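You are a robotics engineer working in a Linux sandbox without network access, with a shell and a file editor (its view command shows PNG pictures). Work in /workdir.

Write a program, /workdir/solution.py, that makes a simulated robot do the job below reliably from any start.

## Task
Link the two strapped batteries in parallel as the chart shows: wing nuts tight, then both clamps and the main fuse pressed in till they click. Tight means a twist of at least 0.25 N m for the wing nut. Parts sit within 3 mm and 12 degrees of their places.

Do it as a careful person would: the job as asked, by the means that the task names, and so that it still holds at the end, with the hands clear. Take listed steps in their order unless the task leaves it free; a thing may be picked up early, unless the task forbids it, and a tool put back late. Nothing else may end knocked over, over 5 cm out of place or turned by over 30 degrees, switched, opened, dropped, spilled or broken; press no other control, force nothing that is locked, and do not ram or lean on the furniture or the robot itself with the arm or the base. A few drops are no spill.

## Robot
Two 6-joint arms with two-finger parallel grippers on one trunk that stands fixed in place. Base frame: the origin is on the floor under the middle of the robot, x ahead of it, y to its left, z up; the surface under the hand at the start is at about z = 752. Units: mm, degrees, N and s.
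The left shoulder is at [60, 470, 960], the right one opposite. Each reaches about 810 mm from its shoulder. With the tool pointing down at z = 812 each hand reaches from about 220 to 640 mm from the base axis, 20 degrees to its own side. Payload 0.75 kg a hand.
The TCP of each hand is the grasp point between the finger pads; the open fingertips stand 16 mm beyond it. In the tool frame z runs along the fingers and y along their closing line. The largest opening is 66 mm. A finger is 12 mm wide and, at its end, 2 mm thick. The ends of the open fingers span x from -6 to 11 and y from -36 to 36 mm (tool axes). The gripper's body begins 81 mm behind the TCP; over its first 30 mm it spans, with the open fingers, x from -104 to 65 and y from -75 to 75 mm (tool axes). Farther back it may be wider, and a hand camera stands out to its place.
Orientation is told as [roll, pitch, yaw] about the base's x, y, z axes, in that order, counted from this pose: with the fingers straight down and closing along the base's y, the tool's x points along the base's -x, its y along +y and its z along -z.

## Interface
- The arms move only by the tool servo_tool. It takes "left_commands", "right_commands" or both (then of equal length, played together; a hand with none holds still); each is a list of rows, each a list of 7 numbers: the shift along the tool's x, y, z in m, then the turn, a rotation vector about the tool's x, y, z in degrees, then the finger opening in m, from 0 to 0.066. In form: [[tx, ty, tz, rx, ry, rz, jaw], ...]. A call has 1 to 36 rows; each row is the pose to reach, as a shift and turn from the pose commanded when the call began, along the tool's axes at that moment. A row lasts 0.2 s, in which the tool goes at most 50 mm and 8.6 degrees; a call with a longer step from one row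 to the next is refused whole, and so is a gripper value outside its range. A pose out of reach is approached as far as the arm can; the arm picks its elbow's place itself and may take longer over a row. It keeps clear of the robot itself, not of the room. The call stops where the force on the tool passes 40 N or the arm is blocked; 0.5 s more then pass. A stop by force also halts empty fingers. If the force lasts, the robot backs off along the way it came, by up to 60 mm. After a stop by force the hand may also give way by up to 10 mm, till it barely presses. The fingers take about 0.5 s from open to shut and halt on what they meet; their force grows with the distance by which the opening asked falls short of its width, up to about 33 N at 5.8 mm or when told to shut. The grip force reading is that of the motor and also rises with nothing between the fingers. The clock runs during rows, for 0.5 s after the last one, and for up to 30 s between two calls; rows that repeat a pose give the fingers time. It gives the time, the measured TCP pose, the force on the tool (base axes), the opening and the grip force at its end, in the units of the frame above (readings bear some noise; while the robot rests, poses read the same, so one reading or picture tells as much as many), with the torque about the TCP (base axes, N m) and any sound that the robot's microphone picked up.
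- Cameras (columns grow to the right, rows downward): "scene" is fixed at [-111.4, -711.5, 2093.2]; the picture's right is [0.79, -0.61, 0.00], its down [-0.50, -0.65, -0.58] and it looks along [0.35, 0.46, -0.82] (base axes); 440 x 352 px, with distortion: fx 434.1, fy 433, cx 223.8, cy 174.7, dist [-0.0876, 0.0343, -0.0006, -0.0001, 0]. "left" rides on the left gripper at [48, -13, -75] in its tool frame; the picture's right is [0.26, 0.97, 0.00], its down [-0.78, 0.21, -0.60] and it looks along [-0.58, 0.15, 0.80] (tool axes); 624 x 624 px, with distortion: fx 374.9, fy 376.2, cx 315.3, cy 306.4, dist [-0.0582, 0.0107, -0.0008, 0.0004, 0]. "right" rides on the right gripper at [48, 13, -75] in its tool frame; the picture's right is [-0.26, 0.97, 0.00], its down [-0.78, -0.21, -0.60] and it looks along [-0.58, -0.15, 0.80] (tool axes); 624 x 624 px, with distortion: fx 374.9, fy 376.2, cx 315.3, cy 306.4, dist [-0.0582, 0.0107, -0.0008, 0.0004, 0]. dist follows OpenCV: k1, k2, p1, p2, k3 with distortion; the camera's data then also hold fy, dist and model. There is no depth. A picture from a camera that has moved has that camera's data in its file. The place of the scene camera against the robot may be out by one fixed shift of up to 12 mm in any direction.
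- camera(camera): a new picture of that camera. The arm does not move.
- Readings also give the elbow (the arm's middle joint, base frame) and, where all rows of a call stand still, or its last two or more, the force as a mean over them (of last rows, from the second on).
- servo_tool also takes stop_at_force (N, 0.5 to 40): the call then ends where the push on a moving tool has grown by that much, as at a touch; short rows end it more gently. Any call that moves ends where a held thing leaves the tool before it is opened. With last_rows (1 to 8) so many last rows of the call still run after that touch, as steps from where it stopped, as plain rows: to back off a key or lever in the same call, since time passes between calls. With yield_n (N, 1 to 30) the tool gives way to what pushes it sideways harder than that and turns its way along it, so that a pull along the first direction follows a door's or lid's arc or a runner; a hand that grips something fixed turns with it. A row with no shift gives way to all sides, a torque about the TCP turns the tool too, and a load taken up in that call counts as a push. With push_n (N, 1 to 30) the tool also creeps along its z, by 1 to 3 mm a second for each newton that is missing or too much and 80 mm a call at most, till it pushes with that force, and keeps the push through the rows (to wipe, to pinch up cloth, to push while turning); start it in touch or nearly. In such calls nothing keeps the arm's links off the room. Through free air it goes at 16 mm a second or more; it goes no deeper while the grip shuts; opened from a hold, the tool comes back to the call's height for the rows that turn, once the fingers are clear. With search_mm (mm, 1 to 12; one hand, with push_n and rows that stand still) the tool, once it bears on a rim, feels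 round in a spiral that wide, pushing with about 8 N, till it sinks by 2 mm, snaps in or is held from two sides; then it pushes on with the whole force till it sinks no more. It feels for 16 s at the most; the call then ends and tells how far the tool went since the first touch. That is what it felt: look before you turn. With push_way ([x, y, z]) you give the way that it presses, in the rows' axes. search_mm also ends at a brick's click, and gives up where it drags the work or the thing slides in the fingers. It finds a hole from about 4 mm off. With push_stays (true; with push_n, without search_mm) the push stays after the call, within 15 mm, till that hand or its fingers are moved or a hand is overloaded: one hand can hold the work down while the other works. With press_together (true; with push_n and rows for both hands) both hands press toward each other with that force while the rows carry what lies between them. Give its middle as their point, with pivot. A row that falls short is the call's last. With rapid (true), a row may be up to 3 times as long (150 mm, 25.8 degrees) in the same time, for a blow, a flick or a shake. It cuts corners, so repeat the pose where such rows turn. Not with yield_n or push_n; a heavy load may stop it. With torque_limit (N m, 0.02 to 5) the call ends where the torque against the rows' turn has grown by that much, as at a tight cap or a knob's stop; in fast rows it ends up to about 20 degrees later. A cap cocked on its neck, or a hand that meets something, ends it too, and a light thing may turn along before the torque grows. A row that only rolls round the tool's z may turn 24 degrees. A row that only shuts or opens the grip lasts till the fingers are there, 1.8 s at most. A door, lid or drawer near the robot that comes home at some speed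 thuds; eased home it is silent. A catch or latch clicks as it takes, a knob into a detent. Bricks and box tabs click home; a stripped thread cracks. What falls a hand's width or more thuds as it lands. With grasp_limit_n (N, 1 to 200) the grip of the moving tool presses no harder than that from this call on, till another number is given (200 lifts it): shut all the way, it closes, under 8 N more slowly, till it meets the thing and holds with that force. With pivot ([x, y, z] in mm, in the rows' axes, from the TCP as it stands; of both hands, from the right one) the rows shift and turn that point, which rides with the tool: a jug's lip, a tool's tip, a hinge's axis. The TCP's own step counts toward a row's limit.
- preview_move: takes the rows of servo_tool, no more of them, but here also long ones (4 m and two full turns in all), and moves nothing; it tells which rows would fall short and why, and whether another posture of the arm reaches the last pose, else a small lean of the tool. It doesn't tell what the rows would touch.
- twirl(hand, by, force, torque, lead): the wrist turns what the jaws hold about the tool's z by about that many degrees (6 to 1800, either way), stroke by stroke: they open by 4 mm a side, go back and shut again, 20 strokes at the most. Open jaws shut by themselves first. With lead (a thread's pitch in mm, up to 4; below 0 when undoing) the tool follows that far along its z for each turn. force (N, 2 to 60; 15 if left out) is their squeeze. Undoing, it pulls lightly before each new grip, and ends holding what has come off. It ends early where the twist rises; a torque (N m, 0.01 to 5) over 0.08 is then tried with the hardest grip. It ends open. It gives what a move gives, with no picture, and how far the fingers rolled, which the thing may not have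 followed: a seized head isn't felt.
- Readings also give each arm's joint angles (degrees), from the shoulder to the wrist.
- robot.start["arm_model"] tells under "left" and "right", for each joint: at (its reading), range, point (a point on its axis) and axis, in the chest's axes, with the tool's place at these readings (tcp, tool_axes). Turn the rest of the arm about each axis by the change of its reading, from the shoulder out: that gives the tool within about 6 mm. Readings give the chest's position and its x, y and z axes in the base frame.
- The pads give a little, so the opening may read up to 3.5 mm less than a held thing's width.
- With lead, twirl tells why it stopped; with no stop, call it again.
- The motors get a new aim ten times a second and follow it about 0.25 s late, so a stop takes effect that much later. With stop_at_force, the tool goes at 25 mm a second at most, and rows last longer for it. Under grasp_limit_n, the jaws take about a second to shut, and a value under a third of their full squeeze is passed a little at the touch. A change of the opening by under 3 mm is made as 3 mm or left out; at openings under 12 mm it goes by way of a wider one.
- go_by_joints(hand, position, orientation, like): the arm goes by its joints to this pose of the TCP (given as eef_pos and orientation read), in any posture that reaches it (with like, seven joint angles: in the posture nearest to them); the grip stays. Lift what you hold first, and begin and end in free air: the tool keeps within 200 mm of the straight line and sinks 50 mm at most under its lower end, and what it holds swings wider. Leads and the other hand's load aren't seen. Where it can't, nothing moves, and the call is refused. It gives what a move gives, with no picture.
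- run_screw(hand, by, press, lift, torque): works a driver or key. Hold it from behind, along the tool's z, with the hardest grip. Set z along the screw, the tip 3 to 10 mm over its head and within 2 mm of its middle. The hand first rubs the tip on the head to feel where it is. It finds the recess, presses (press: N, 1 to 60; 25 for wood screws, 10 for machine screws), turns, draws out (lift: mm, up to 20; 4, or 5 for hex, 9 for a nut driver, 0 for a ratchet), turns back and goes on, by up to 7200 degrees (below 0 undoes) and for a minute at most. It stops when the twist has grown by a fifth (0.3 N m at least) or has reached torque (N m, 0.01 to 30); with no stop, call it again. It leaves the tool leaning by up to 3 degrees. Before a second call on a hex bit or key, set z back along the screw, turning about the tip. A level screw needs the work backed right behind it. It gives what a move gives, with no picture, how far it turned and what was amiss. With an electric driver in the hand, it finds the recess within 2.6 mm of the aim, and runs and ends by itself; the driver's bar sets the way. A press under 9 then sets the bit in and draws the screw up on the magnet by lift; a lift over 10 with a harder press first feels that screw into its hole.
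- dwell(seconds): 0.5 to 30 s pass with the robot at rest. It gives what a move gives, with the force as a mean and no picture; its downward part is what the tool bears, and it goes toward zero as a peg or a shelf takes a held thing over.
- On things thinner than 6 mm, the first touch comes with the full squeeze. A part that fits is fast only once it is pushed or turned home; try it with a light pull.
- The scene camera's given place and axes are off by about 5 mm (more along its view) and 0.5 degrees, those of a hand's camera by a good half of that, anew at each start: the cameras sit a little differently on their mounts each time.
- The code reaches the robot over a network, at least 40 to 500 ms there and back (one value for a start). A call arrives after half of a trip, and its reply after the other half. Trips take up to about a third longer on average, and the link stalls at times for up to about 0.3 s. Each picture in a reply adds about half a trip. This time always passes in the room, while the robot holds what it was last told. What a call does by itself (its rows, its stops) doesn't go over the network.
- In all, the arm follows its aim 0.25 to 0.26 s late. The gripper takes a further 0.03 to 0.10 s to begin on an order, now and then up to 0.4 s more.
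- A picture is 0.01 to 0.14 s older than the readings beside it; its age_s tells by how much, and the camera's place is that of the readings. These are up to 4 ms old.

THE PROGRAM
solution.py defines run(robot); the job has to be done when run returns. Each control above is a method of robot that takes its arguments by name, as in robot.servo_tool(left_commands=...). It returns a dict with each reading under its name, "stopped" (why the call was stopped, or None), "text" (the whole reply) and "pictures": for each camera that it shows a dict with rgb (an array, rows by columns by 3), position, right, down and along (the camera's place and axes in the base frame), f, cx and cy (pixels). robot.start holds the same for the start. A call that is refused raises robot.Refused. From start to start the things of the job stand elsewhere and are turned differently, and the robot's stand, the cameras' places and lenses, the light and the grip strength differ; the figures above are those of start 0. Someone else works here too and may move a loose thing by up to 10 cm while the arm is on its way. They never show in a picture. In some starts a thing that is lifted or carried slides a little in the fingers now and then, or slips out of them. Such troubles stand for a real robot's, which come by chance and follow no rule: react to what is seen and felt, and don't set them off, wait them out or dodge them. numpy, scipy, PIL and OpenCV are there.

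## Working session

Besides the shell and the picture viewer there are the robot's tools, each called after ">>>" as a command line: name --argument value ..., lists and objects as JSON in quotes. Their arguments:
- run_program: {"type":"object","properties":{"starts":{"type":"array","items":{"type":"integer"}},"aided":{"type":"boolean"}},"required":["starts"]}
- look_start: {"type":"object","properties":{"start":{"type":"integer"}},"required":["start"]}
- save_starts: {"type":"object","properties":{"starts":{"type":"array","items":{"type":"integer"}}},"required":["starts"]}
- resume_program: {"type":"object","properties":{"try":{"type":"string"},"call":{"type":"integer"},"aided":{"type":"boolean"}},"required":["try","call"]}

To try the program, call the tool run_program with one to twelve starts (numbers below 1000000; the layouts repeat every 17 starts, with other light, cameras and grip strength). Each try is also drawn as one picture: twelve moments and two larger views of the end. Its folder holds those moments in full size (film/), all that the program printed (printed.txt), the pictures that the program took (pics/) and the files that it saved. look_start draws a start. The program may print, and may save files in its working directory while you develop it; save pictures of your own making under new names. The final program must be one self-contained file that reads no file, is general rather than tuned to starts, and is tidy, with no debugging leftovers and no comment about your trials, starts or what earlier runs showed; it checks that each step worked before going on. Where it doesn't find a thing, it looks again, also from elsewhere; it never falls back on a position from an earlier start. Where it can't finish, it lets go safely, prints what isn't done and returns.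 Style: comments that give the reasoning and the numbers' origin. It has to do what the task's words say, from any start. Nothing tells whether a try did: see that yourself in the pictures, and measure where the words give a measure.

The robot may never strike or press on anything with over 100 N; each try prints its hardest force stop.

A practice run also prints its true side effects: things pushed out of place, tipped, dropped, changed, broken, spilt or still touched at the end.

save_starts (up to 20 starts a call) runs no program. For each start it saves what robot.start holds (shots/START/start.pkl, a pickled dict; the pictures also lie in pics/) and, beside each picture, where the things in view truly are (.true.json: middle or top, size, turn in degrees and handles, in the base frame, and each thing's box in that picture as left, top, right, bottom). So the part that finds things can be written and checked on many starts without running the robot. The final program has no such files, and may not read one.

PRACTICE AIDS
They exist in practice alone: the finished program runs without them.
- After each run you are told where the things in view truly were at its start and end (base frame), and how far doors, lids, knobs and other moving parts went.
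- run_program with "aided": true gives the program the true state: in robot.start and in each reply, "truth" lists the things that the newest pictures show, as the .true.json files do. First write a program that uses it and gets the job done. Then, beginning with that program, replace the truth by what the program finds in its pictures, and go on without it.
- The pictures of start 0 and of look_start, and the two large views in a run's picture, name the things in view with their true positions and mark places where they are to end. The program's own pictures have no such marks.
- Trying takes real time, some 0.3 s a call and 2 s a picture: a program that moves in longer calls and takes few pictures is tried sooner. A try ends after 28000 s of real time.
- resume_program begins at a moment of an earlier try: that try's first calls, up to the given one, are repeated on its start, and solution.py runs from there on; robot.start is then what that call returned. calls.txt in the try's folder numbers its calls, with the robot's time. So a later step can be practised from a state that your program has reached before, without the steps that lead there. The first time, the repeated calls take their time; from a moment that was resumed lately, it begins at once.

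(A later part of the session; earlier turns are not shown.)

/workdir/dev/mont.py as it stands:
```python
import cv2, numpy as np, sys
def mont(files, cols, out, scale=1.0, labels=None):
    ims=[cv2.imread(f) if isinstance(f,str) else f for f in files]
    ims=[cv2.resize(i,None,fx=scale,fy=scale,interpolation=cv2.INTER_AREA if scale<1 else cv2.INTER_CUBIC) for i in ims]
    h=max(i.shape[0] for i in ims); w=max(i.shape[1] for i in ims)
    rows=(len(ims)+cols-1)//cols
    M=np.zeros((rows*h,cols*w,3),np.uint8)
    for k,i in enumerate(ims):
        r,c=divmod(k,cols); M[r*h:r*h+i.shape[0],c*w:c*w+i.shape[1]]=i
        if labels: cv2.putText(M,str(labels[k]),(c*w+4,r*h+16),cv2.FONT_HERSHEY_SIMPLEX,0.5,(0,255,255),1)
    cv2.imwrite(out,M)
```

View /workdir/view/a.png

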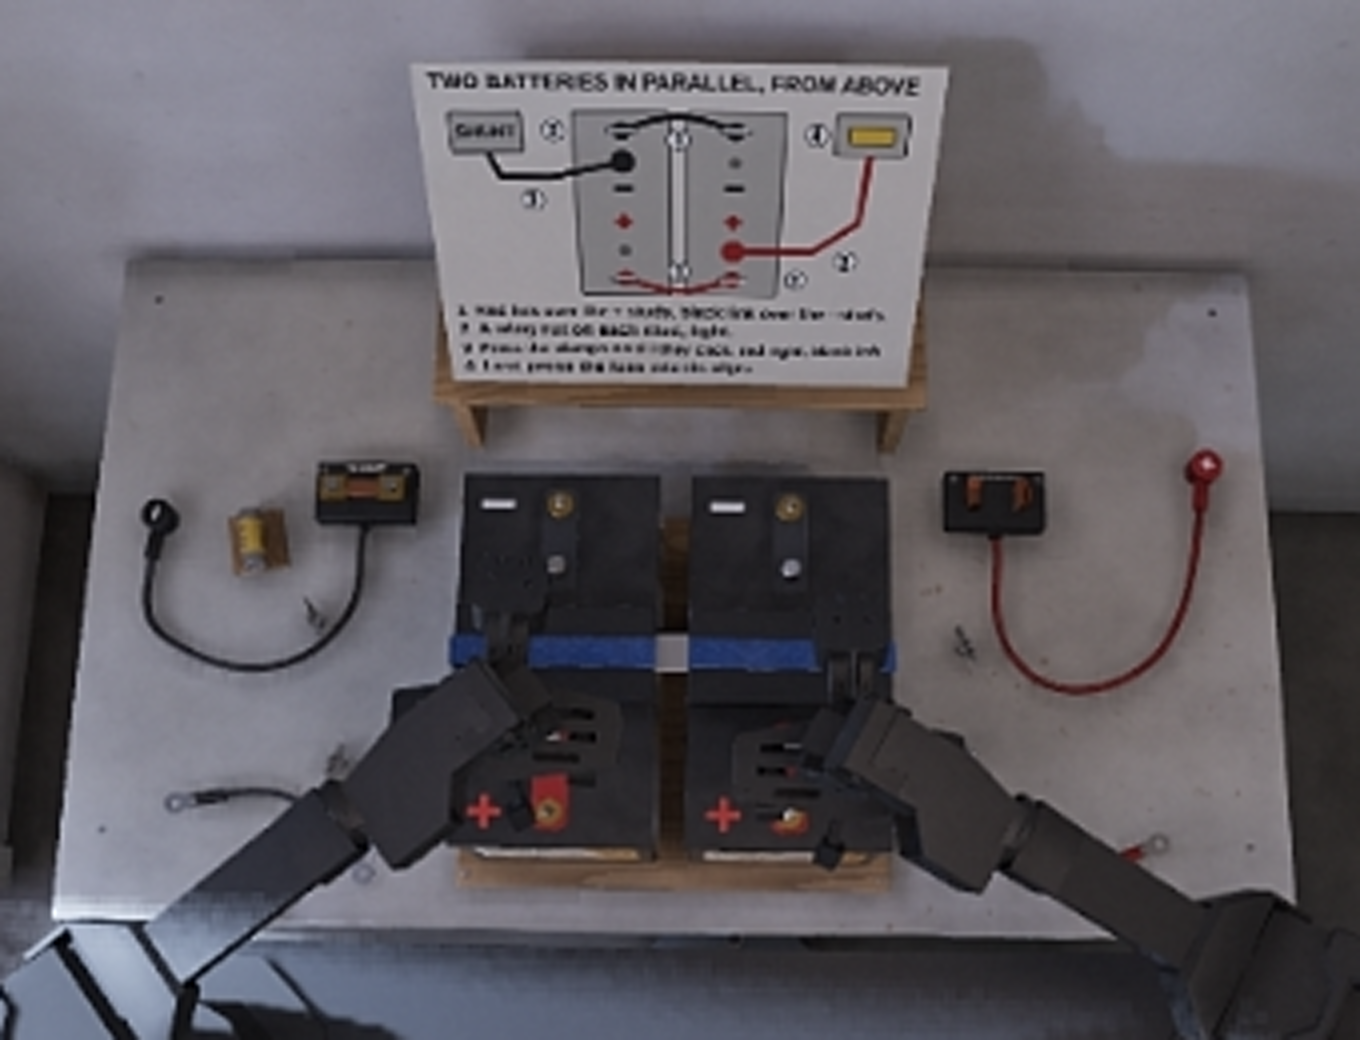

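View /workdir/view/b.png

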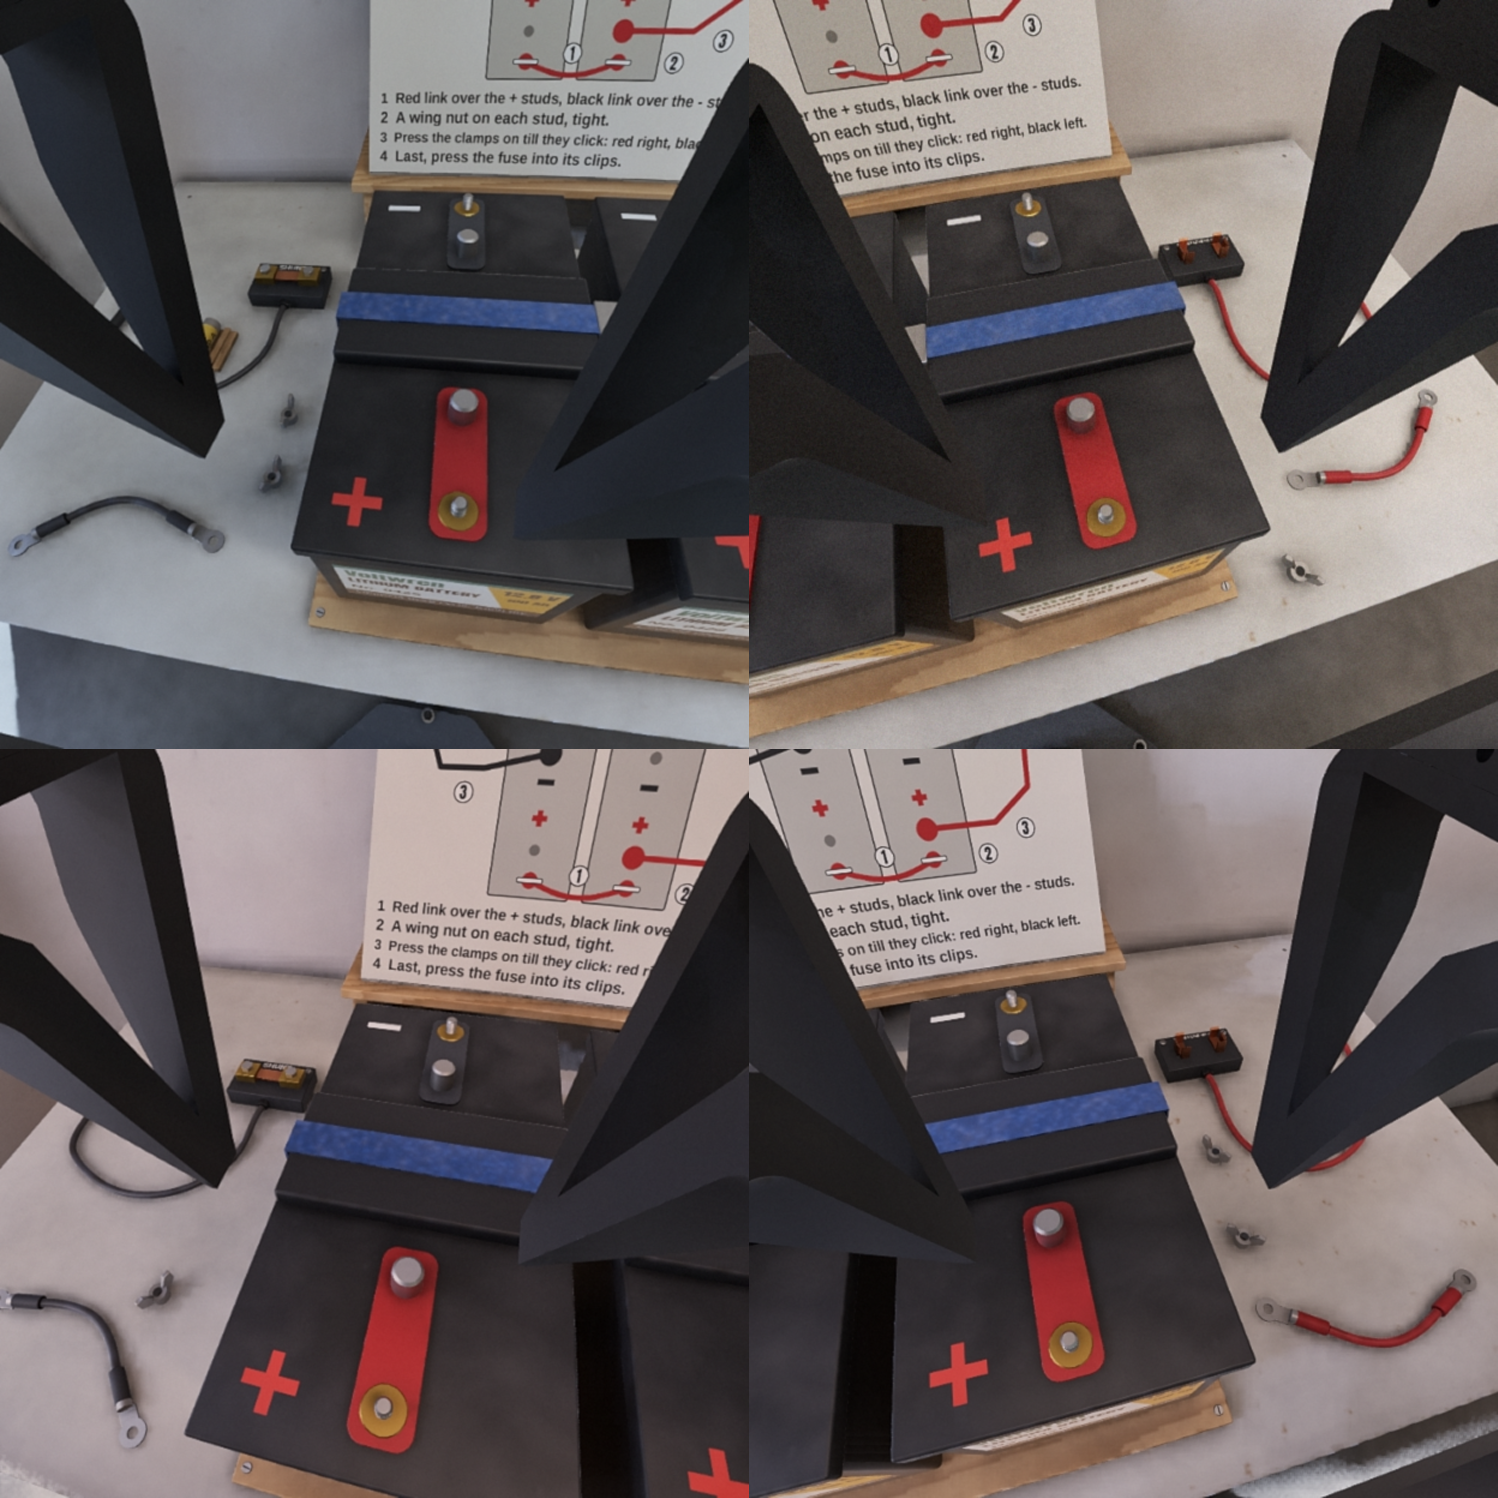

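```bash
cd /workdir; which gcc g++ cc clang; python3 -c "
import cv2,numpy,scipy,PIL; print(cv2.__version__,numpy.__version__,scipy.__version__,PIL.__version__)
import importlib
for m in ('torch','sklearn','matplotlib','numba','skimage','mujoco'):
    try: importlib.import_module(m); print(m,'ok')
    except Exception as e: print(m,'no')
"
cat > dev/base0.py <<'E'
import numpy as np, pickle, time, cv2
from scipy.spatial.transform import Rotation as Rot
R0=np.diag([-1.,1,-1])
def rpy(r,p,y): return Rot.from_euler('xyz',[r,p,y],degrees=True).as_matrix()@R0
def to_rpy(R): return Rot.from_matrix(R@R0.T).as_euler('xyz',degrees=True)
def rv(R): return Rot.from_matrix(R).as_rotvec(degrees=True)
def vr(v): return Rot.from_rotvec(v,degrees=True).as_matrix()
class Bot:
    def __init__(s,robot):
        s.r=robot; s.log=[]; s.last=robot.start; s.rec('start',None,robot.start)
        s.cmd={h:s.pose(h) for h in('left','right')}
        s.jaw={h:robot.start[h+'_gripper_width']/1000 for h in('left','right')}
    def rec(s,name,args,rep):
        r={k:v for k,v in rep.items() if k!='pictures'}
        r['pictures']={c:{k:v for k,v in p.items() if k!='rgb'} for c,p in rep.get('pictures',{}).items()}
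        for c,p in rep.get('pictures',{}).items():
            cv2.imwrite(f'im_{len(s.log):03d}_{c}.png',p['rgb'][...,::-1])
        s.log.append((name,args,r)); pickle.dump(s.log,open('log.pkl','wb'))
    def call(s,name,**a):
        t=time.time()
        rep=getattr(s.r,name)(**a)
        s.rec(name,a,rep)
        if 'left_eef_pos' in rep or 'right_eef_pos' in rep: s.last={**s.last,**rep}
        print(len(s.log)-1,name,'real %.1f'%(time.time()-t),'t',rep.get('time'),'stopped',rep.get('stopped'),list(rep.get('pictures',{})))
        return rep
    def pose(s,h): return np.array(s.last[h+'_eef_pos'],float),rpy(*s.last[h+'_orientation'])
    def rows(s,h,p,R,jaw,n):
        p0,Rc=s.cmd[h]; d=Rc.T@(np.array(p,float)-p0); w=rv(Rc.T@R)
        return [[*(d*k/n/1000),*(w*k/n),jaw] for k in range(1,n+1)]
    def need(s,h,p,R,v,w):
        p0,Rc=s.cmd[h]
        return max(1,int(np.ceil(max(np.linalg.norm(np.array(p)-p0)/v,np.linalg.norm(rv(Rc.T@R))/w))))
    def move(s,goals,v=35,w=7,hold=0,**kw):
        n=max(s.need(h,g[0],g[1],v,w) for h,g in goals.items()); a={}
        for h,g in goals.items():
            if len(g)>2: s.jaw[h]=g[2]/1000
            rows=s.rows(h,g[0],g[1],s.jaw[h],n); a[h+'_commands']=[[float(x) for x in r] for r in rows+rows[-1:]*hold]
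        rep=s.call('servo_tool',**a,**kw)
        for h,g in goals.items():
            s.cmd[h]=(np.array(g[0],float),g[1]); p,R=s.pose(h)
            print('   ',h,'cmd',np.round(g[0],1),'err',np.round(p-g[0],1),'rot',np.round(rv(R@g[1].T),1),'F',rep[h+'_contact_force'],'w',rep[h+'_gripper_width'],'g',rep[h+'_grasp_force'],'q',rep[h+'_joint angles'])
        return rep
E
cat > solution.py <<'E'
import sys; sys.path.insert(0,'/workdir/dev')
from base0 import *
def run(robot):
    b=Bot(robot)
    rep=b.move({'left':([300,330,1100],rpy(0,0,0)),'right':([300,-250,1100],rpy(0,0,0))})
    print(rep['text']); print(rep.keys())
    rep=b.call('camera',camera='left'); print(rep['text']); print(rep.keys())
    b.move({'left':([380,450,1000],rpy(0,15,0)),'right':([380,-330,1000],rpy(0,15,0))})
    b.move({'left':([380,450,900],rpy(0,0,0),0),'right':([380,-330,900],rpy(0,0,0),0)},hold=3)
    b.move({'left':([411,356,800],rpy(0,0,0),30),'right':([363,-319,800],rpy(0,0,0),30)},hold=3)
    b.move({'left':([300,400,800],rpy(0,0,0),20),'right':([266,-270,800],rpy(0,0,0),20)},hold=3)
    b.move({'left':([500,500,850],rpy(0,0,0),66),'right':([500,-400,850],rpy(0,0,0),66)},hold=3)
    b.move({'left':([583,501,815],rpy(0,0,0),66),'right':([630,-429,810],rpy(0,0,0),66)},hold=3)
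    b.move({'left':([607,566,815],rpy(0,0,0),66),'right':([620,-230,850],rpy(0,0,0),66)},hold=3)
    b.move({'left':([450,400,1060],rpy(0,0,0),66),'right':([450,-300,1060],rpy(0,0,0),66)},hold=3)
    b.move({'left':([330,180,1040],rpy(0,0,0),66),'right':([330,-60,1040],rpy(0,0,0),66)},hold=3)
    b.move({'left':([560,180,1040],rpy(0,0,0),66),'right':([560,-60,1040],rpy(0,0,0),66)},hold=3)
    rep=b.call('dwell',seconds=0.5); print(rep['text'])
    rep=b.call('preview_move',left_commands=[[-0.05,0,0,0,0,0,0.06],[-0.15,0,0,0,0,0,0.06],[-0.25,0,0,0,0,0,0.06]]); print(rep)
E
```

```text
4.12.0 2.3.5 1.16.1 12.3.0
torch no
sklearn no
matplotlib no
numba no
skimage no
mujoco okwhich: no gcc in (/usr/local/sbin:/usr/local/bin:/usr/sbin:/usr/bin:/sbin:/bin)
which: no g++ in (/usr/local/sbin:/usr/local/bin:/usr/sbin:/usr/bin:/sbin:/bin)
which: no cc in (/usr/local/sbin:/usr/local/bin:/usr/sbin:/usr/bin:/sbin:/bin)
which: no clang in (/usr/local/sbin:/usr/local/bin:/usr/sbin:/usr/bin:/sbin:/bin)
```

>>> run_program --starts '[0]' --aided true

```text
start 0: the program ran to its end; ended at 25 s after 14 calls; force stops 0; side effects: none; picture: runs/003_start0/film.png
truly, at the start (base frame, mm): red ring lug middle [266.0, -259.0, 746.0], turned -95.0 degrees; red ring lug middle [331.0, -409.0, 746.0], turned 141.0 degrees; black ring lug middle [315.0, 541.0, 746.0], turned -69.0 degrees; black ring lug middle [296.0, 379.0, 746.0], turned 55.0 degrees; wing nut middle [365.0, -215.0, 751.0], turned -33.0 degrees; wing nut middle [363.0, -319.0, 751.0], turned 14.0 degrees; red push-on clamp middle [630.0, -429.0, 752.0], turned 174.0 degrees; wing nut middle [411.0, 356.0, 751.0], turned -22.0 degrees; wing nut middle [363.0, 401.0, 751.0], turned 5.0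 degrees; black push-on clamp middle [607.0, 566.0, 752.0], turned 5.0 degrees; main fuse middle [583.0, 501.0, 759.0], turned -3.0 degrees; red link middle [275.0, -344.0, 745.0]
truly, at the end (base frame, mm): red ring lug middle [331.0, -409.0, 746.0], turned 141.0 degrees; black ring lug middle [315.0, 541.0, 746.0], turned -69.0 degrees; black ring lug middle [296.0, 379.0, 746.0], turned 55.0 degrees; wing nut middle [365.0, -215.0, 751.0], turned -33.0 degrees; wing nut middle [363.0, -319.0, 751.0], turned 14.0 degrees; red push-on clamp middle [630.0, -429.0, 752.0], turned 174.0 degrees; wing nut middle [411.0, 356.0, 751.0], turned -22.0 degrees; wing nut middle [363.0, 401.0, 751.0], turned 5.0 degrees; black push-on clamp middle [607.0, 566.0, 752.0], turned 5.0 degrees; main fuse middle [583.0, 501.0, 759.0], turned -3.0 degrees; battery chart middle [789.0, 70.0, 1003.0], turned -90.0 degrees; red feed middle [491.0, -332.0, 745.0]; black feed middle [497.0, 467.0, 745.0]; black link middle [331.0, 457.0, 745.0]; red link middle [275.0, -344.0, 745.0]; fuse rest middle [583.0, 499.0, 746.0], turned -3.0 degrees
o clear posture reaches the last pose from here)', 'truth': [{'name': 'red ring lug', 'centre': [266.0, -259.0, 746.0], 'size': [62.0, 21.0, 13.0], 'yaw': -95.0, 'tilt': 0, 'foot_top_z': [740.0, 753.0]}, {'name': 'red ring lug', 'centre': [331.0, -409.0, 746.0], 'size': [62.0, 21.0, 13.0], 'yaw': 141.0, 'tilt': 0, 'foot_top_z': [740.0, 753.0]}, {'name': 'black ring lug', 'centre': [315.0, 541.0, 746.0], 'size': [62.0, 21.0, 13.0], 'yaw': -69.0, 'tilt': 0, 'foot_top_z': [740.0, 753.0]}, {'name': 'black ring lug', 'centre': [296.0, 379.0, 746.0], 'size': [62.0, 21.0, 13.0], 'yaw': 55.0, 'tilt': 0, 'foot_top_z': [740.0, 753.0]}, {'name': 'wing nut',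 'centre': [365.0, -215.0, 751.0], 'size': [38.0, 17.0, 23.0], 'yaw': -33.0, 'tilt': 0, 'foot_top_z': [740.0, 763.0]}, {'name': 'wing nut', 'centre': [363.0, -319.0, 751.0], 'size': [38.0, 17.0, 23.0], 'yaw': 14.0, 'tilt': 0, 'foot_top_z': [740.0, 763.0]}, {'name': 'red push-on clamp', 'centre': [630.0, -429.0, 752.0], 'size': [60.0, 32.0, 24.0], 'yaw': 174.0, 'tilt': 0, 'foot_top_z': [740.0, 764.0]}, {'name': 'wing nut', 'centre': [411.0, 356.0, 751.0], 'size': [38.0, 17.0, 23.0], 'yaw': -22.0, 'tilt': 0, 'foot_top_z': [740.0, 763.0]}, {'name': 'wing nut', 'centre': [363.0, 401.0, 751.0], 'size': [38.0, 17.0, 23.0], 'yaw': 5.0, 'tilt': 0, 'foot_top_z': [740.0, 763.0]}, {'name': 'black push-on clamp', 'centre': [607.0, 566.0, 752.0], 'size': [60.0, 32.0, 24.0], 'yaw': 5.0, 'tilt': 0, 'foot_top_z': [740.0, 764.0]}, {'name': 'main fuse', 'centre': [583.0, 501.0, 759.0], 'size': [58.0, 22.0, 22.0], 'yaw': -3.0, 'tilt': 9, 'foot_top_z': [746.0, 771.0]}, {'name': 'battery chart', 'centre': [789.0, 70.0, 1003.0], 'size': [420.0, 193.0, 265.0], 'yaw': -90.0, 'tilt': 0, 'foot_top_z': [870.0, 1135.0]}, {'name': 'red feed', 'centre': [491.0, -332.0, 745.0], 'corners': [[434.0, -274.0, 744.0], [444.0, -388.0, 744.0], [599.0, -425.0, 748.0], [586.0, -245.0, 752.0]], 'top_z': 752.0}, {'name': 'black feed', 'centre': [497.0, 467.0, 745.0], 'corners': [[464.0, 521.0, 744.0], [458.0, 408.0, 744.0], [586.0, 385.0, 752.0], [576.0, 563.0, 748.0]], 'top_z': 752.0}, {'name': 'black link', 'centre': [331.0, 457.0, 745.0], 'corners': [[314.0, 405.0, 746.0], [314.0, 405.0, 746.0], [326.0, 511.0, 746.0], [326.0, 511.0, 746.0]], 'top_z': 746.0}, {'name': 'red link', 'centre': [275.0, -344.0, 745.0], 'corners': [[263.0, -291.0, 746.0], [306.0, -389.0, 746.0], [306.0, -389.0, 746.0], [263.0, -291.0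, 746.0]], 'top_z': 746.0}], 'pictures': {}}
```

```bash
cd /workdir/runs/003_start0; ls . pics | head -80; cut -c1-420 printed.txt | head -120; cat calls.txt | cut -c1-200
```

```text
.:
calls.txt
film
film.png
im_000_left.png
im_000_right.png
im_000_scene.png
im_002_left.png
log.pkl
pics
printed.txt
solution.py

pics:
000_left.json
000_left.png
000_right.json
000_right.png
000_scene.json
000_scene.png
002_left.json
002_left.png
1 servo_tool real 2.3 t 1.9 stopped None []
    left cmd [ 300  330 1100] err [-0.2 -1.4  0.4] rot [-0.1  0.2 -0.1] F [2.6, -3.1, 2.0] w 65.9 g 0.1 q [30.4, -14.8, 0.0, 98.1, 0.2, 96.9, 30.4]
    right cmd [ 300 -250 1100] err [-1.1  0.9 -0.1] rot [0.  0.3 0. ] F [2.0, 3.0, 1.3] w 65.9 g 0.1 q [42.6, -6.0, 0.0, 89.2, 0.2, 96.9, 42.6]
time: 1.9
left_eef_pos: [299.8, 328.6, 1100.4]
left_orientation: [-0.1, 0.2, -0.1]
left_contact_force: [2.6, -3.1, 2.0]
left_ft_torque: [0.05, 0.05, 0.04]
left_gripper_width: 65.9
left_grasp_force: 0.1
left_joint angles: [30.4, -14.8, 0.0, 98.1, 0.2, 96.9, 30.4]
left_elbow: [43.9, 479.9, 1265.0]
right_eef_pos: [298.9, -249.1, 1099.9]
right_orientation: [0.0, 0.3, 0.0]
right_contact_force: [2.0, 3.0, 1.3]
right_ft_torque: [-0.06, 0.02, -0.02]
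right_gripper_width: 65.9
right_grasp_force: 0.1
right_joint angles: [42.6, -6.0, 0.0, 89.2, 0.2, 96.9, 42.6]
right_elbow: [81.0, -450.9, 1265.2]
left joints allow a turn about the tool's z of: [200.0, -140.0]
right joints allow a turn about the tool's z of: [130.0, -210.0]
chest position: [0.0, -0.0, 959.9]
chest axes: [[1.0, 0.0, 0.0], [0.0, 1.0, 0.0], [0.0, 0.0, 1.0]]
dict_keys(['stopped', 'text', 'time', 'left_eef_pos', 'left_orientation', 'left_contact_force', 'left_ft_torque', 'left_gripper_width', 'left_grasp_force', 'left_joint angles', 'left_elbow', 'right_eef_pos', 'right_orientation', 'right_contact_force', 'right_ft_torque', 'right_gripper_width', 'right_grasp_force', 'right_joint angles', 'right_elbow', "left joints allow a turn about the tool's z of", "right joints allo
2 camera real 1.4 t None stopped None ['left']
taken
dict_keys(['stopped', 'text', 'taken', 'truth', 'pictures'])
3 servo_tool real 1.8 t 3.8 stopped None []
    left cmd [ 380  450 1000] err [-2.4 -2.9 -1.1] rot [-0.8  0.2  0.3] F [-3.6, 1.0, -1.3] w 65.9 g 0.0 q [3.1, 3.5, 0.0, 98.9, 1.6, 92.8, 3.1]
    right cmd [ 380 -330 1000] err [-2.3  0.   0.8] rot [ 0.5  0.3 -0.2] F [-3.8, -1.2, -0.9] w 65.9 g 0.1 q [20.5, 7.9, 0.0, 92.7, 5.8, 93.5, 20.2]
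4 servo_tool real 2.6 t 5.5 stopped None []
    left cmd [380 450 900] err [ 0.9 -0.3 -1.1] rot [-0.9  0.5  0.4] F [3.3, 0.1, -0.3] w 0.0 g 25.9 q [3.1, 1.8, 0.0, 120.3, 1.1, 58.3, 2.9]
    right cmd [ 380 -330  900] err [ 0.7  2.4 -3.9] rot [ 0.7  0.8 -0.2] F [4.6, 0.0, 0.1] w 0.0 g 25.8 q [23.4, 6.9, 0.0, 114.1, 1.2, 59.4, 22.9]
5 servo_tool real 3.4 t 7.7 stopped None []
    left cmd [411 356 800] err [-2.3  0.2  1.2] rot [-0.4  0.3 -0.1] F [-3.2, 1.6, 0.8] w 30.0 g 0.1 q [17.8, 20.7, 0.0, 116.1, 0.8, 43.4, 17.1]
    right cmd [ 363 -319  800] err [3.3 3.  4.8] rot [ 1.1 -0.6 -0.2] F [0.9, -1.1, 1.7] w 30.0 g 0.0 q [26.3, 16.5, 0.0, 122.4, 1.1, 40.1, 25.6]
6 servo_tool real 2.1 t 9.6 stopped None []
    left cmd [300 400 800] err [ 1.1 -3.8  1.8] rot [-0.4  0.2 -0.1] F [3.0, -1.8, -1.8] w 19.9 g 0.0 q [16.7, 5.5, 0.0, 141.3, 0.8, 33.3, 15.9]
    right cmd [ 266 -270  800] err [ 0.3  0.5 -1.6] rot [ 0.2  0.4 -0.2] F [2.6, 2.3, -2.2] w 19.9 g 0.1 q [43.9, 10.9, 0.0, 133.9, 0.8, 35.4, 43.5]
7 servo_tool real 4.3 t 12.5 stopped None []
    left cmd [500 500 850] err [-3.4 -6.2 -2.2] rot [-0.9  0.7  0.1] F [-4.7, -0.5, 0.4] w 65.9 g 0.1 q [-3.5, 25.8, 0.0, 95.7, 1.0, 59.3, -3.9]
    right cmd [ 500 -400  850] err [-4.7  3.7 -1.6] rot [ 0.9  0.5 -0.1] F [-4.9, 0.0, 1.5] w 65.9 g 0.1 q [9.1, 26.2, 0.0, 94.8, 1.2, 59.4, 8.6]
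8 servo_tool real 2.8 t 14.4 stopped None []
    left cmd [583 501 815] err [-2.6 -2.9 -3.6] rot [-0.9  0.8  0.1] F [-5.9, -0.4, 0.3] w 65.9 g 0.0 q [-3.4, 43.9, 0.0, 70.6, 1.0, 66.5, -3.8]
    right cmd [ 630 -429  810] err [-3.2  5.5 -5.5] rot [ 1.1  0.8 -0. ] F [-7.5, 0.0, 0.6] w 65.9 g 0.0 q [4.3, 55.5, 0.0, 49.3, 1.2, 75.9, 4.0]
9 servo_tool real 3.0 t 16.2 stopped None []
    left cmd [607 566 815] err [-2.3 -8.1 -5.3] rot [-1.1  0.8  0.1] F [-5.9, -1.1, 0.9] w 65.9 g 0.0 q [-9.5, 50.9, 0.0, 57.3, 1.0, 72.9, -9.7]
    right cmd [ 620 -230  850] err [ -1.9 -18.8  -4.9] rot [0.9 0.2 0.5] F [-1.8, -0.2, 1.2] w 65.9 g 0.0 q [21.3, 69.9, 0.0, 12.9, 0.9, 97.1, 20.9]
10 servo_tool real 4.6 t 19.5 stopped None []
    left cmd [ 450  400 1060] err [ -1.4   0.6 -11.3] rot [-0.5  1.8 -0.2] F [-0.1, -0.4, -2.4] w 65.9 g 0.1 q [9.7, 8.0, 0.0, 82.1, 0.8, 91.7, 9.5]
    right cmd [ 450 -300 1060] err [  1.3 -20.4 -12. ] rot [0.7 0.7 0.1] F [4.1, 1.7, 0.5] w 65.9 g 0.0 q [20.5, 12.0, 0.0, 76.7, 0.9, 91.7, 20.4]
11 servo_tool real 4.7 t 22.2 stopped None []
    left cmd [ 330  180 1040] err [-3.3  2.3 -0.1] rot [ 0.1  0.4 -0.2] F [-2.2, 3.1, -0.8] w 65.9 g 0.1 q [47.1, 6.7, 0.0, 85.5, 0.2, 88.2, 46.8]
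    right cmd [ 330  -60 1040] err [ -2.4 -24.   -5.3] rot [0.4 0.  0.3] F [-3.1, -3.8, -2.1] w 65.9 g 0.0 q [55.2, 22.4, 0.0, 63.8, 0.3, 93.5, 54.8]
12 servo_tool real 2.4 t 23.7 stopped None []
    left cmd [ 560  180 1040] err [-102.4   -1.    -3. ] rot [0.1 0.6 0.2] F [-5.5, 4.1, -2.0] w 65.9 g 0.1 q [36.1, 29.0, 0.0, 52.6, 0.3, 98.9, 36.2]
    right cmd [ 560  -60 1040] err [-125.5  -21.8   -3.8] rot [ 0.4  0.1 -0.1] F [-2.9, -1.9, -0.5] w 65.9 g 0.1 q [45.9, 49.4, 0.0, 15.8, 0.4, 114.6, 46.2]
13 dwell real 1.4 t 24.7 stopped None []
time: 24.7
left_eef_pos: [458.0, 178.8, 1037.2]
left_orientation: [0.1, 0.6, 0.1]
left_contact_force: [-5.6, 3.7, -2.8]
left_mean force: [-5.6, 4.17, -2.46]
left_ft_torque: [-0.04, -0.06, 0.06]
left_gripper_width: 65.9
left_grasp_force: 0.1
left_joint angles: [36.1, 29.2, 0.0, 52.4, 0.3, 99.0, 36.1]
left_elbow: [219.8, 353.1, 1193.1]
right_eef_pos: [434.5, -81.8, 1036.3]
right_orientation: [0.4, 0.1, -0.1]
right_contact_force: [-2.5, -0.9, -0.8]
right_mean force: [-2.81, -3.02, -0.65]
right_ft_torque: [0.02, -0.05, -0.03]
right_gripper_width: 65.9
right_grasp_force: 0.1
right_joint angles: [45.9, 49.4, 0.0, 15.7, 0.4, 114.7, 46.2]
right_elbow: [245.0, -277.8, 1109.9]
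chest position: [0.0, -0.0, 959.9]
chest axes: [[1.0, 0.0, 0.0], [0.0, 1.0, 0.0], [0.0, 0.0, 1.0]]
14 preview_move real 0.5 t None stopped None []
{'stopped': None, 'text': 'left hand would fall short: row 2, 3 (row 2: the arm is stretched; short by 100.0 mm and 0.0 degrees; no clear posture reaches the last pose from here)', 'left hand would fall short': 'row 2, 3 (row 2: the arm is stretched; short by 100.0 mm and 0.0 degrees; no clear posture reaches the last pose from here)', 'truth': [{'name': 'red ring lug', 'centre': [266.0, -259.0, 746.0], 'size': [62.0
1 1.9 s servo_tool
2 2.0 s camera
3 3.8 s servo_tool
4 5.5 s servo_tool
5 7.7 s servo_tool
6 9.6 s servo_tool
7 12.5 s servo_tool
8 14.4 s servo_tool
9 16.2 s servo_tool
10 19.5 s servo_tool
11 22.2 s servo_tool
12 23.7 s servo_tool
13 24.7 s dwell
14 24.8 s preview_move
```

```bash
cd /workdir; python3 - <<'E'
import pickle,numpy as np
for i in range(17):
    d=pickle.load(open(f'shots/{i}/start.pkl','rb'))
    m=d['arm_model']
    P=np.array(m['left']['point']);Q=np.array(m['right']['point'])
    print(i,d['chest position'],P[1],Q[1],np.round([np.linalg.norm(P[3]-P[1]),np.linalg.norm(P[5]-P[3]),np.linalg.norm(np.array(m['left']['tcp'])-P[5])],1),d['left_eef_pos'],d['right_eef_pos'],[ (d['pictures'][c]['f'],d['pictures'][c]['rgb'].shape[:2]) for c in('left','right','scene')], d['pictures']['left']['dist'][:2])
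    import sys; sys.path.insert(0,'dev')
    from base0 import rpy
    for h in('left','right'):
        R=rpy(*d[h+'_orientation']);c=d['pictures'][h]
        print('     ',np.round(R.T@(c['position']-np.array(d[h+'_eef_pos'])),1),np.round(R.T@c['along'],3),np.round(R.T@c['right'],3),end='')
    print()
E
```

```text
0 [0.0, -0.0, 959.9] [ 60. 470.   0.] [  60. -470.    0.] [305.9 300.1 199.7] [297.3, 194.0, 1140.2] [282.7, -57.8, 1086.5] [(374.9, (624, 624)), (374.9, (624, 624)), (434.1, (352, 440))] [-0.0582  0.0107]
      [ 48.1 -12.4 -74.6] [-0.577  0.153  0.803] [ 0.254  0.967 -0.002]      [ 47.8  13.3 -73.8] [-0.577 -0.154  0.802] [-0.259  0.966 -0.   ]
1 [0.0, -0.0, 960.0] [ 60. 470.   0.] [  60. -470.    0.] [305.8 300.  199.7] [261.6, 124.9, 1087.5] [269.7, -103.5, 1122.2] [(374.9, (624, 624)), (374.9, (624, 624)), (434.1, (352, 440))] [-0.0582  0.0107]
      [ 48.2 -12.9 -74.8] [-0.578  0.153  0.801] [ 0.256  0.967 -0.   ]      [ 48.2  12.5 -74.3] [-0.578 -0.153  0.801] [-0.257  0.966 -0.001]
2 [-0.0, -0.3, 960.0] [ 60. 470.   0.] [  60. -470.    0.] [305.8 300.  199.7] [286.5, 42.7, 1086.3] [309.5, -172.1, 1087.6] [(374.9, (624, 624)), (374.9, (624, 624)), (434.1, (352, 440))] [-0.0582  0.0107]
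      [ 48.1 -13.1 -74.3] [-0.577  0.154  0.802] [ 0.257  0.966 -0.001]      [ 48.4  12.3 -74. ] [-0.577 -0.152  0.802] [-0.255  0.967  0.   ]
3 [-0.1, 0.0, 960.1] [ 60. 470.   0.] [  60. -470.    0.] [305.8 300.  199.8] [284.6, 52.7, 1085.9] [288.4, -204.5, 1113.9] [(374.9, (624, 624)), (374.9, (624, 624)), (357.3, (352, 440))] [-0.0582  0.0107]
      [ 48.4 -12.6 -74.6] [-0.578  0.151  0.802] [0.255 0.967 0.001]      [ 48.3  12.8 -74.1] [-0.577 -0.154  0.802] [-0.257  0.966  0.   ]
4 [-0.2, 0.0, 960.1] [ 60. 470.   0.] [  60. -470.    0.] [305.8 300.  199.7] [304.0, 181.8, 1109.9] [277.3, -78.7, 1085.9] [(374.9, (624, 624)), (374.9, (624, 624)), (403.1, (352, 440))] [-0.0582  0.0107]
      [ 48.1 -13.2 -74.6] [-0.577  0.153  0.802] [ 0.256  0.967 -0.001]      [ 48.4  12.1 -74. ] [-0.576 -0.152  0.803] [-0.257  0.966 -0.001]
5 [-0.1, 0.0, 960.0] [ 60. 470.   0.] [  60. -470.    0.] [305.9 300.1 199.8] [302.8, 183.7, 1118.8] [282.8, -57.6, 1086.3] [(374.9, (624, 624)), (374.9, (624, 624)), (434.1, (352, 440))] [-0.0582  0.0107]
      [ 48.1 -12.5 -74.6] [-0.579  0.153  0.801] [0.256 0.967 0.   ]      [ 48.2  13.  -74.2] [-0.579 -0.152  0.801] [-0.256  0.967 -0.001]
6 [-0.1, -0.1, 959.9] [ 60. 470.   0.] [  60. -470.    0.] [305.8 300.  199.7] [305.7, 179.6, 1087.0] [283.1, -56.6, 1086.2] [(374.9, (624, 624)), (374.9, (624, 624)), (348.7, (352, 440))] [-0.0582  0.0107]
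      [ 48.7 -12.8 -74.8] [-0.577  0.153  0.802] [ 0.254  0.967 -0.001]      [ 48.6  12.7 -74. ] [-0.577 -0.151  0.803] [-0.256  0.967 -0.002]
7 [0.1, -0.0, 960.1] [ 60. 470.   0.] [  60. -470.    0.] [305.9 300.  199.7] [282.4, 213.8, 1134.5] [279.2, -73.0, 1086.3] [(374.9, (624, 624)), (374.9, (624, 624)), (419.1, (352, 440))] [-0.0582  0.0107]
      [ 48.3 -12.9 -74.5] [-0.578  0.152  0.802] [ 0.254  0.967 -0.   ]      [ 48.3  12.2 -73.9] [-0.577 -0.153  0.802] [-0.257  0.966 -0.001]
8 [0.1, -0.0, 960.0] [ 60. 470.   0.] [  60. -470.    0.] [305.9 300.  199.7] [274.4, 225.2, 1143.5] [282.5, -58.9, 1086.2] [(374.9, (624, 624)), (374.9, (624, 624)), (358.5, (352, 440))] [-0.0582  0.0107]
      [ 48.2 -13.  -74.5] [-0.577  0.151  0.803] [0.256 0.967 0.002]      [ 48.2  12.4 -73.9] [-0.577 -0.154  0.802] [-0.256  0.967  0.001]
9 [-0.1, 0.0, 960.0] [ 60. 470.   0.] [  60. -470.    0.] [305.9 300.1 199.7] [347.5, 232.8, 1087.7] [285.7, -40.3, 1085.8] [(374.9, (624, 624)), (374.9, (624, 624)), (303.2, (352, 440))] [-0.0582  0.0107]
      [ 48.2 -12.3 -74.4] [-0.577  0.153  0.802] [ 0.255  0.967 -0.002]      [ 48.4  13.1 -74.1] [-0.577 -0.152  0.803] [-0.256  0.967 -0.001]
10 [-0.0, 0.2, 960.1] [ 60. 470.   0.] [  60. -470.    0.] [305.8 300.1 199.7] [340.0, 244.4, 1087.9] [280.6, -64.8, 1085.8] [(374.9, (624, 624)), (374.9, (624, 624)), (379.3, (352, 440))] [-0.0582  0.0107]
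      [ 48.1 -13.1 -74.7] [-0.577  0.152  0.802] [0.256 0.967 0.001]      [ 48.   12.6 -74. ] [-0.577 -0.154  0.802] [-0.257  0.966  0.001]
11 [0.1, 0.1, 959.8] [ 60. 470.   0.] [  60. -470.    0.] [305.8 300.  199.7] [272.2, 100.3, 1087.0] [309.5, -171.7, 1087.3] [(374.9, (624, 624)), (374.9, (624, 624)), (331.2, (352, 440))] [-0.0582  0.0107]
      [ 48.4 -12.4 -74.6] [-0.576  0.153  0.803] [0.257 0.966 0.001]      [ 48.2  13.3 -74.2] [-0.577 -0.152  0.802] [-0.255  0.967  0.   ]
12 [-0.0, -0.0, 960.0] [ 60. 470.   0.] [  60. -470.    0.] [305.8 300.  199.8] [271.9, 100.4, 1086.6] [272.1, -97.8, 1117.8] [(374.9, (624, 624)), (374.9, (624, 624)), (391.1, (352, 440))] [-0.0582  0.0107]
      [ 48.7 -12.8 -74.5] [-0.577  0.152  0.803] [0.256 0.967 0.001]      [ 48.6  12.8 -74.4] [-0.576 -0.153  0.803] [-0.257  0.967 -0.   ]
13 [-0.1, 0.1, 960.0] [ 60. 470.   0.] [  60. -470.    0.] [305.9 300.  199.7] [308.0, 175.3, 1122.4] [269.4, -105.8, 1086.7] [(374.9, (624, 624)), (374.9, (624, 624)), (389.0, (352, 440))] [-0.0582  0.0107]
      [ 48.  -12.7 -74.5] [-0.578  0.152  0.802] [0.256 0.967 0.001]      [ 48.   12.8 -74.5] [-0.577 -0.152  0.803] [-0.255  0.967 -0.   ]
14 [-0.0, 0.0, 960.1] [ 60. 470.   0.] [  60. -470.    0.] [305.8 300.  199.7] [289.3, 204.4, 1115.7] [300.2, -470.1, 1155.8] [(374.9, (624, 624)), (374.9, (624, 624)), (434.1, (352, 440))] [-0.0582  0.0107]
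      [ 48.1 -13.1 -74.8] [-0.577  0.154  0.803] [ 0.257  0.966 -0.   ]      [ 48.1  12.5 -74. ] [-0.577 -0.152  0.803] [-0.256  0.967 -0.001]
15 [0.1, -0.0, 960.1] [ 60. 470.   0.] [  60. -470.    0.] [305.8 300.  199.7] [314.4, 163.1, 1087.5] [282.7, -57.7, 1085.7] [(374.9, (624, 624)), (374.9, (624, 624)), (434.1, (352, 440))] [-0.0582  0.0107]
      [ 48.2 -13.2 -74.7] [-0.577  0.153  0.802] [0.256 0.967 0.   ]      [ 48.4  12.7 -74. ] [-0.578 -0.153  0.802] [-0.256  0.967 -0.   ]
16 [0.2, -0.1, 960.1] [ 60. 470.   0.] [  60. -470.    0.] [305.9 300.  199.7] [271.7, 99.8, 1086.8] [275.3, -88.5, 1086.2] [(374.9, (624, 624)), (374.9, (624, 624)), (434.1, (352, 440))] [-0.0582  0.0107]
      [ 48.6 -12.6 -74.2] [-0.577  0.153  0.802] [ 0.255  0.967 -0.001]      [ 48.7  12.7 -74. ] [-0.576 -0.153  0.803] [-0.256  0.967 -0.   ]
```

```bash
cd /workdir; cat > solution.py <<'E'
import sys; sys.path.insert(0,'/workdir/dev')
from base0 import *
def run(robot):
    b=Bot(robot)
    def pics(*hs):
        for h in hs or ('left','right'): b.call('camera',camera=h)
    b.move({'left':([330,190,1040],rpy(0,0,0)),'right':([330,-60,1040],rpy(0,0,0))},hold=2); pics()
    b.move({'left':([330,170,1000],rpy(0,0,0),0),'right':([330,-30,1000],rpy(0,0,0),0)},hold=2); pics()
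    b.move({'left':([520,190,1020],rpy(-15,-25,0),66),'right':([480,-60,1020],rpy(25,-30,0),66)},hold=2); pics()
    b.move({'left':([580,170,990],rpy(-15,-25,0),66),'right':([560,-30,990],rpy(25,-35,0),66)},hold=2); pics()
    b.move({'left':([380,450,1030],rpy(0,15,0)),'right':([380,-330,1030],rpy(0,15,0))},hold=2); pics()
    b.move({'left':([411,356,800],rpy(0,0,0),30),'right':([363,-319,800],rpy(0,0,0),30)},hold=3); pics()
    b.move({'left':([300,400,800],rpy(0,0,0),20),'right':([266,-270,800],rpy(0,0,0),20)},hold=3); pics()
    b.move({'left':([583,501,815],rpy(0,0,0),66),'right':([630,-429,810],rpy(0,0,0),66)},hold=3); pics()
    b.move({'left':([607,566,815],rpy(0,0,0),66),'right':([610,-250,830],rpy(0,-10,0),66)},hold=3); pics()
E
```

```text
(no output)
```

>>> run_program --starts '[0]' --aided true

```text
start 0: the program ran to its end; ended at 22 s after 27 calls; force stops 0; side effects: none; picture: runs/004_start0/film.png
truly, at the start (base frame, mm): red ring lug middle [266.0, -259.0, 746.0], turned -95.0 degrees; red ring lug middle [331.0, -409.0, 746.0], turned 141.0 degrees; black ring lug middle [315.0, 541.0, 746.0], turned -69.0 degrees; black ring lug middle [296.0, 379.0, 746.0], turned 55.0 degrees; wing nut middle [365.0, -215.0, 751.0], turned -33.0 degrees; wing nut middle [363.0, -319.0, 751.0], turned 14.0 degrees; red push-on clamp middle [630.0, -429.0, 752.0], turned 174.0 degrees; wing nut middle [411.0, 356.0, 751.0], turned -22.0 degrees; wing nut middle [363.0, 401.0, 751.0], turned 5.0 degrees; black push-on clamp middle [607.0, 566.0, 752.0], turned 5.0 degrees; main fuse middle [583.0, 501.0, 759.0], turned -3.0 degrees; red link middle [275.0, -344.0, 745.0]
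truly, at the end (base frame, mm): red ring lug middle [266.0, -259.0, 746.0], turned -95.0 degrees; red ring lug middle [331.0, -409.0, 746.0], turned 141.0 degrees; black ring lug middle [315.0, 541.0, 746.0], turned -69.0 degrees; black ring lug middle [296.0, 379.0, 746.0], turned 55.0 degrees; wing nut middle [365.0, -215.0, 751.0], turned -33.0 degrees; wing nut middle [363.0, -319.0, 751.0], turned 14.0 degrees; red push-on clamp middle [630.0, -429.0, 752.0], turned 174.0 degrees; wing nut middle [363.0, 401.0, 751.0], turned 5.0 degrees; black push-on clamp middle [607.0, 566.0, 752.0], turned 5.0 degrees; main fuse middle [583.0, 501.0, 759.0], turned -3.0 degrees; fuse rest middle [583.0, 499.0, 746.0], turned -3.0 degrees; black feed middle [497.0, 467.0, 745.0]; red feed middle [491.0, -332.0, 745.0]; black link middle [331.0, 457.0, 745.0]; red link middle [275.0, -344.0, 745.0]; battery chart middle [789.0, 70.0, 1003.0], turned -90.0 degrees
2 0.7 0.1] F [-5.7, 2.6, -0.7] w 65.9 g 0.1 q [29.9, 30.6, 0.0, 64.0, 1.6, 57.3, 26.1]
    right cmd [560 -30 990] err [-3.4  2.3 -1.6] rot [0.3 0.8 0.1] F [-5.2, -5.1, -1.4] w 65.9 g 0.1 q [42.1, 38.4, 0.0, 55.5, -1.9, 44.6, 35.1]
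11 camera real 1.0 t None stopped None ['left']
12 camera real 1.2 t None stopped None ['right']
13 servo_tool real 4.8 t 10.8 stopped None []
    left cmd [ 380  450 1030] err [ 1.1 -3.4 -4.9] rot [-0.8  0.6 -0.1] F [3.9, 0.3, 1.0] w 65.9 g 0.0 q [3.2, 3.5, 0.0, 93.8, 1.6, 98.2, 3.0]
    right cmd [ 380 -330 1030] err [ 1.4  1.5 -3.1] rot [ 0.5  0.6 -0.2] F [5.0, 2.4, 0.6] w 65.9 g 0.0 q [20.4, 8.2, 0.0, 87.4, 6.0, 98.9, 20.8]
14 camera real 1.2 t None stopped None ['left']
15 camera real 0.9 t None stopped None ['right']
16 servo_tool real 2.7 t 13.8 stopped None []
    left cmd [411 356 800] err [ 2.9 -2.7  3.5] rot [-0.9 -0.2  0.1] F [0.3, 0.1, 1.7] w 30.0 g 0.0 q [17.8, 20.9, 0.0, 115.1, 1.2, 43.5, 17.0]
    right cmd [ 363 -319  800] err [1.7 3.3 4.6] rot [ 1.3 -0.1 -0.1] F [0.5, -1.0, 1.4] w 30.0 g 0.1 q [26.2, 16.5, 0.0, 122.5, 1.7, 40.3, 25.0]
17 camera real 1.0 t None stopped None ['left']
18 camera real 0.9 t None stopped None ['right']
19 servo_tool real 1.9 t 15.9 stopped None []
    left cmd [300 400 800] err [ 0.9 -3.  -0.8] rot [-0.5  0.1  0.1] F [1.9, -1.9, -2.1] w 19.9 g 0.0 q [16.4, 6.0, 0.0, 141.5, 1.0, 32.4, 15.6]
    right cmd [ 266 -270  800] err [ 0.8  0.9 -2.2] rot [ 0.5  0.2 -0.1] F [3.2, 1.7, -1.6] w 19.9 g 0.1 q [43.9, 11.0, 0.0, 134.0, 0.8, 34.9, 43.2]
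20 camera real 1.3 t None stopped None ['left']
21 camera real 1.1 t None stopped None ['right']
22 servo_tool real 4.7 t 19.7 stopped None []
    left cmd [583 501 815] err [-4.3 -6.7 -4. ] rot [-1.   0.4  0.1] F [-6.7, -1.5, 0.8] w 65.9 g 0.1 q [-3.1, 43.3, 0.0, 71.6, 1.1, 65.6, -3.5]
    right cmd [ 630 -429  810] err [-4.1  4.7 -4.1] rot [ 1.1  0.7 -0.3] F [-8.0, -1.6, 0.5] w 65.9 g 0.0 q [4.2, 55.0, 0.0, 50.0, 1.2, 75.6, 4.1]
23 camera real 1.3 t None stopped None ['left']
24 camera real 1.3 t None stopped None ['right']
25 servo_tool real 3.4 t 22.2 stopped None []
    left cmd [607 566 815] err [-3.6 -7.3 -6.2] rot [-1.1  0.5  0.1] F [-6.9, 0.3, 1.0] w 65.9 g 0.1 q [-9.6, 50.3, 0.0, 58.5, 1.1, 71.8, -9.9]
    right cmd [ 610 -250  830] err [-1.9  4.1 -6.7] rot [0.4 1.4 0.5] F [-3.6, -2.0, 0.8] w 65.9 g 0.0 q [23.2, 52.3, 0.0, 52.2, -3.1, 67.4, 23.7]
26 camera real 1.5 t None stopped None ['left']
27 camera real 1.2 t None stopped None ['right']
```

```bash
cd /workdir; python3 -c "
import sys,glob; sys.path.insert(0,'dev')
from mont import *
f=sorted(glob.glob('runs/004_start0/pics/0*.png'))[3:]
print(f)
ims=[cv2.rotate(cv2.imread(x),cv2.ROTATE_180) for x in f]
L=[x.split('/')[-1] for x in f]
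mont(ims[:9],3,'view/a.png',1.0,L[:9]); mont(ims[9:],3,'view/b.png',1.0,L[9:])
"
```

```text
['runs/004_start0/pics/002_left.png', 'runs/004_start0/pics/003_right.png', 'runs/004_start0/pics/005_left.png', 'runs/004_start0/pics/006_right.png', 'runs/004_start0/pics/009_left.png', 'runs/004_start0/pics/010_right.png', 'runs/004_start0/pics/012_left.png', 'runs/004_start0/pics/013_right.png', 'runs/004_start0/pics/016_left.png', 'runs/004_start0/pics/017_right.png', 'runs/004_start0/pics/019_left.png', 'runs/004_start0/pics/020_right.png', 'runs/004_start0/pics/023_left.png', 'runs/004_start0/pics/024_right.png', 'runs/004_start0/pics/026_left.png', 'runs/004_start0/pics/027_right.png', 'runs/004_start0/pics/030_left.png', 'runs/004_start0/pics/031_right.png']
```

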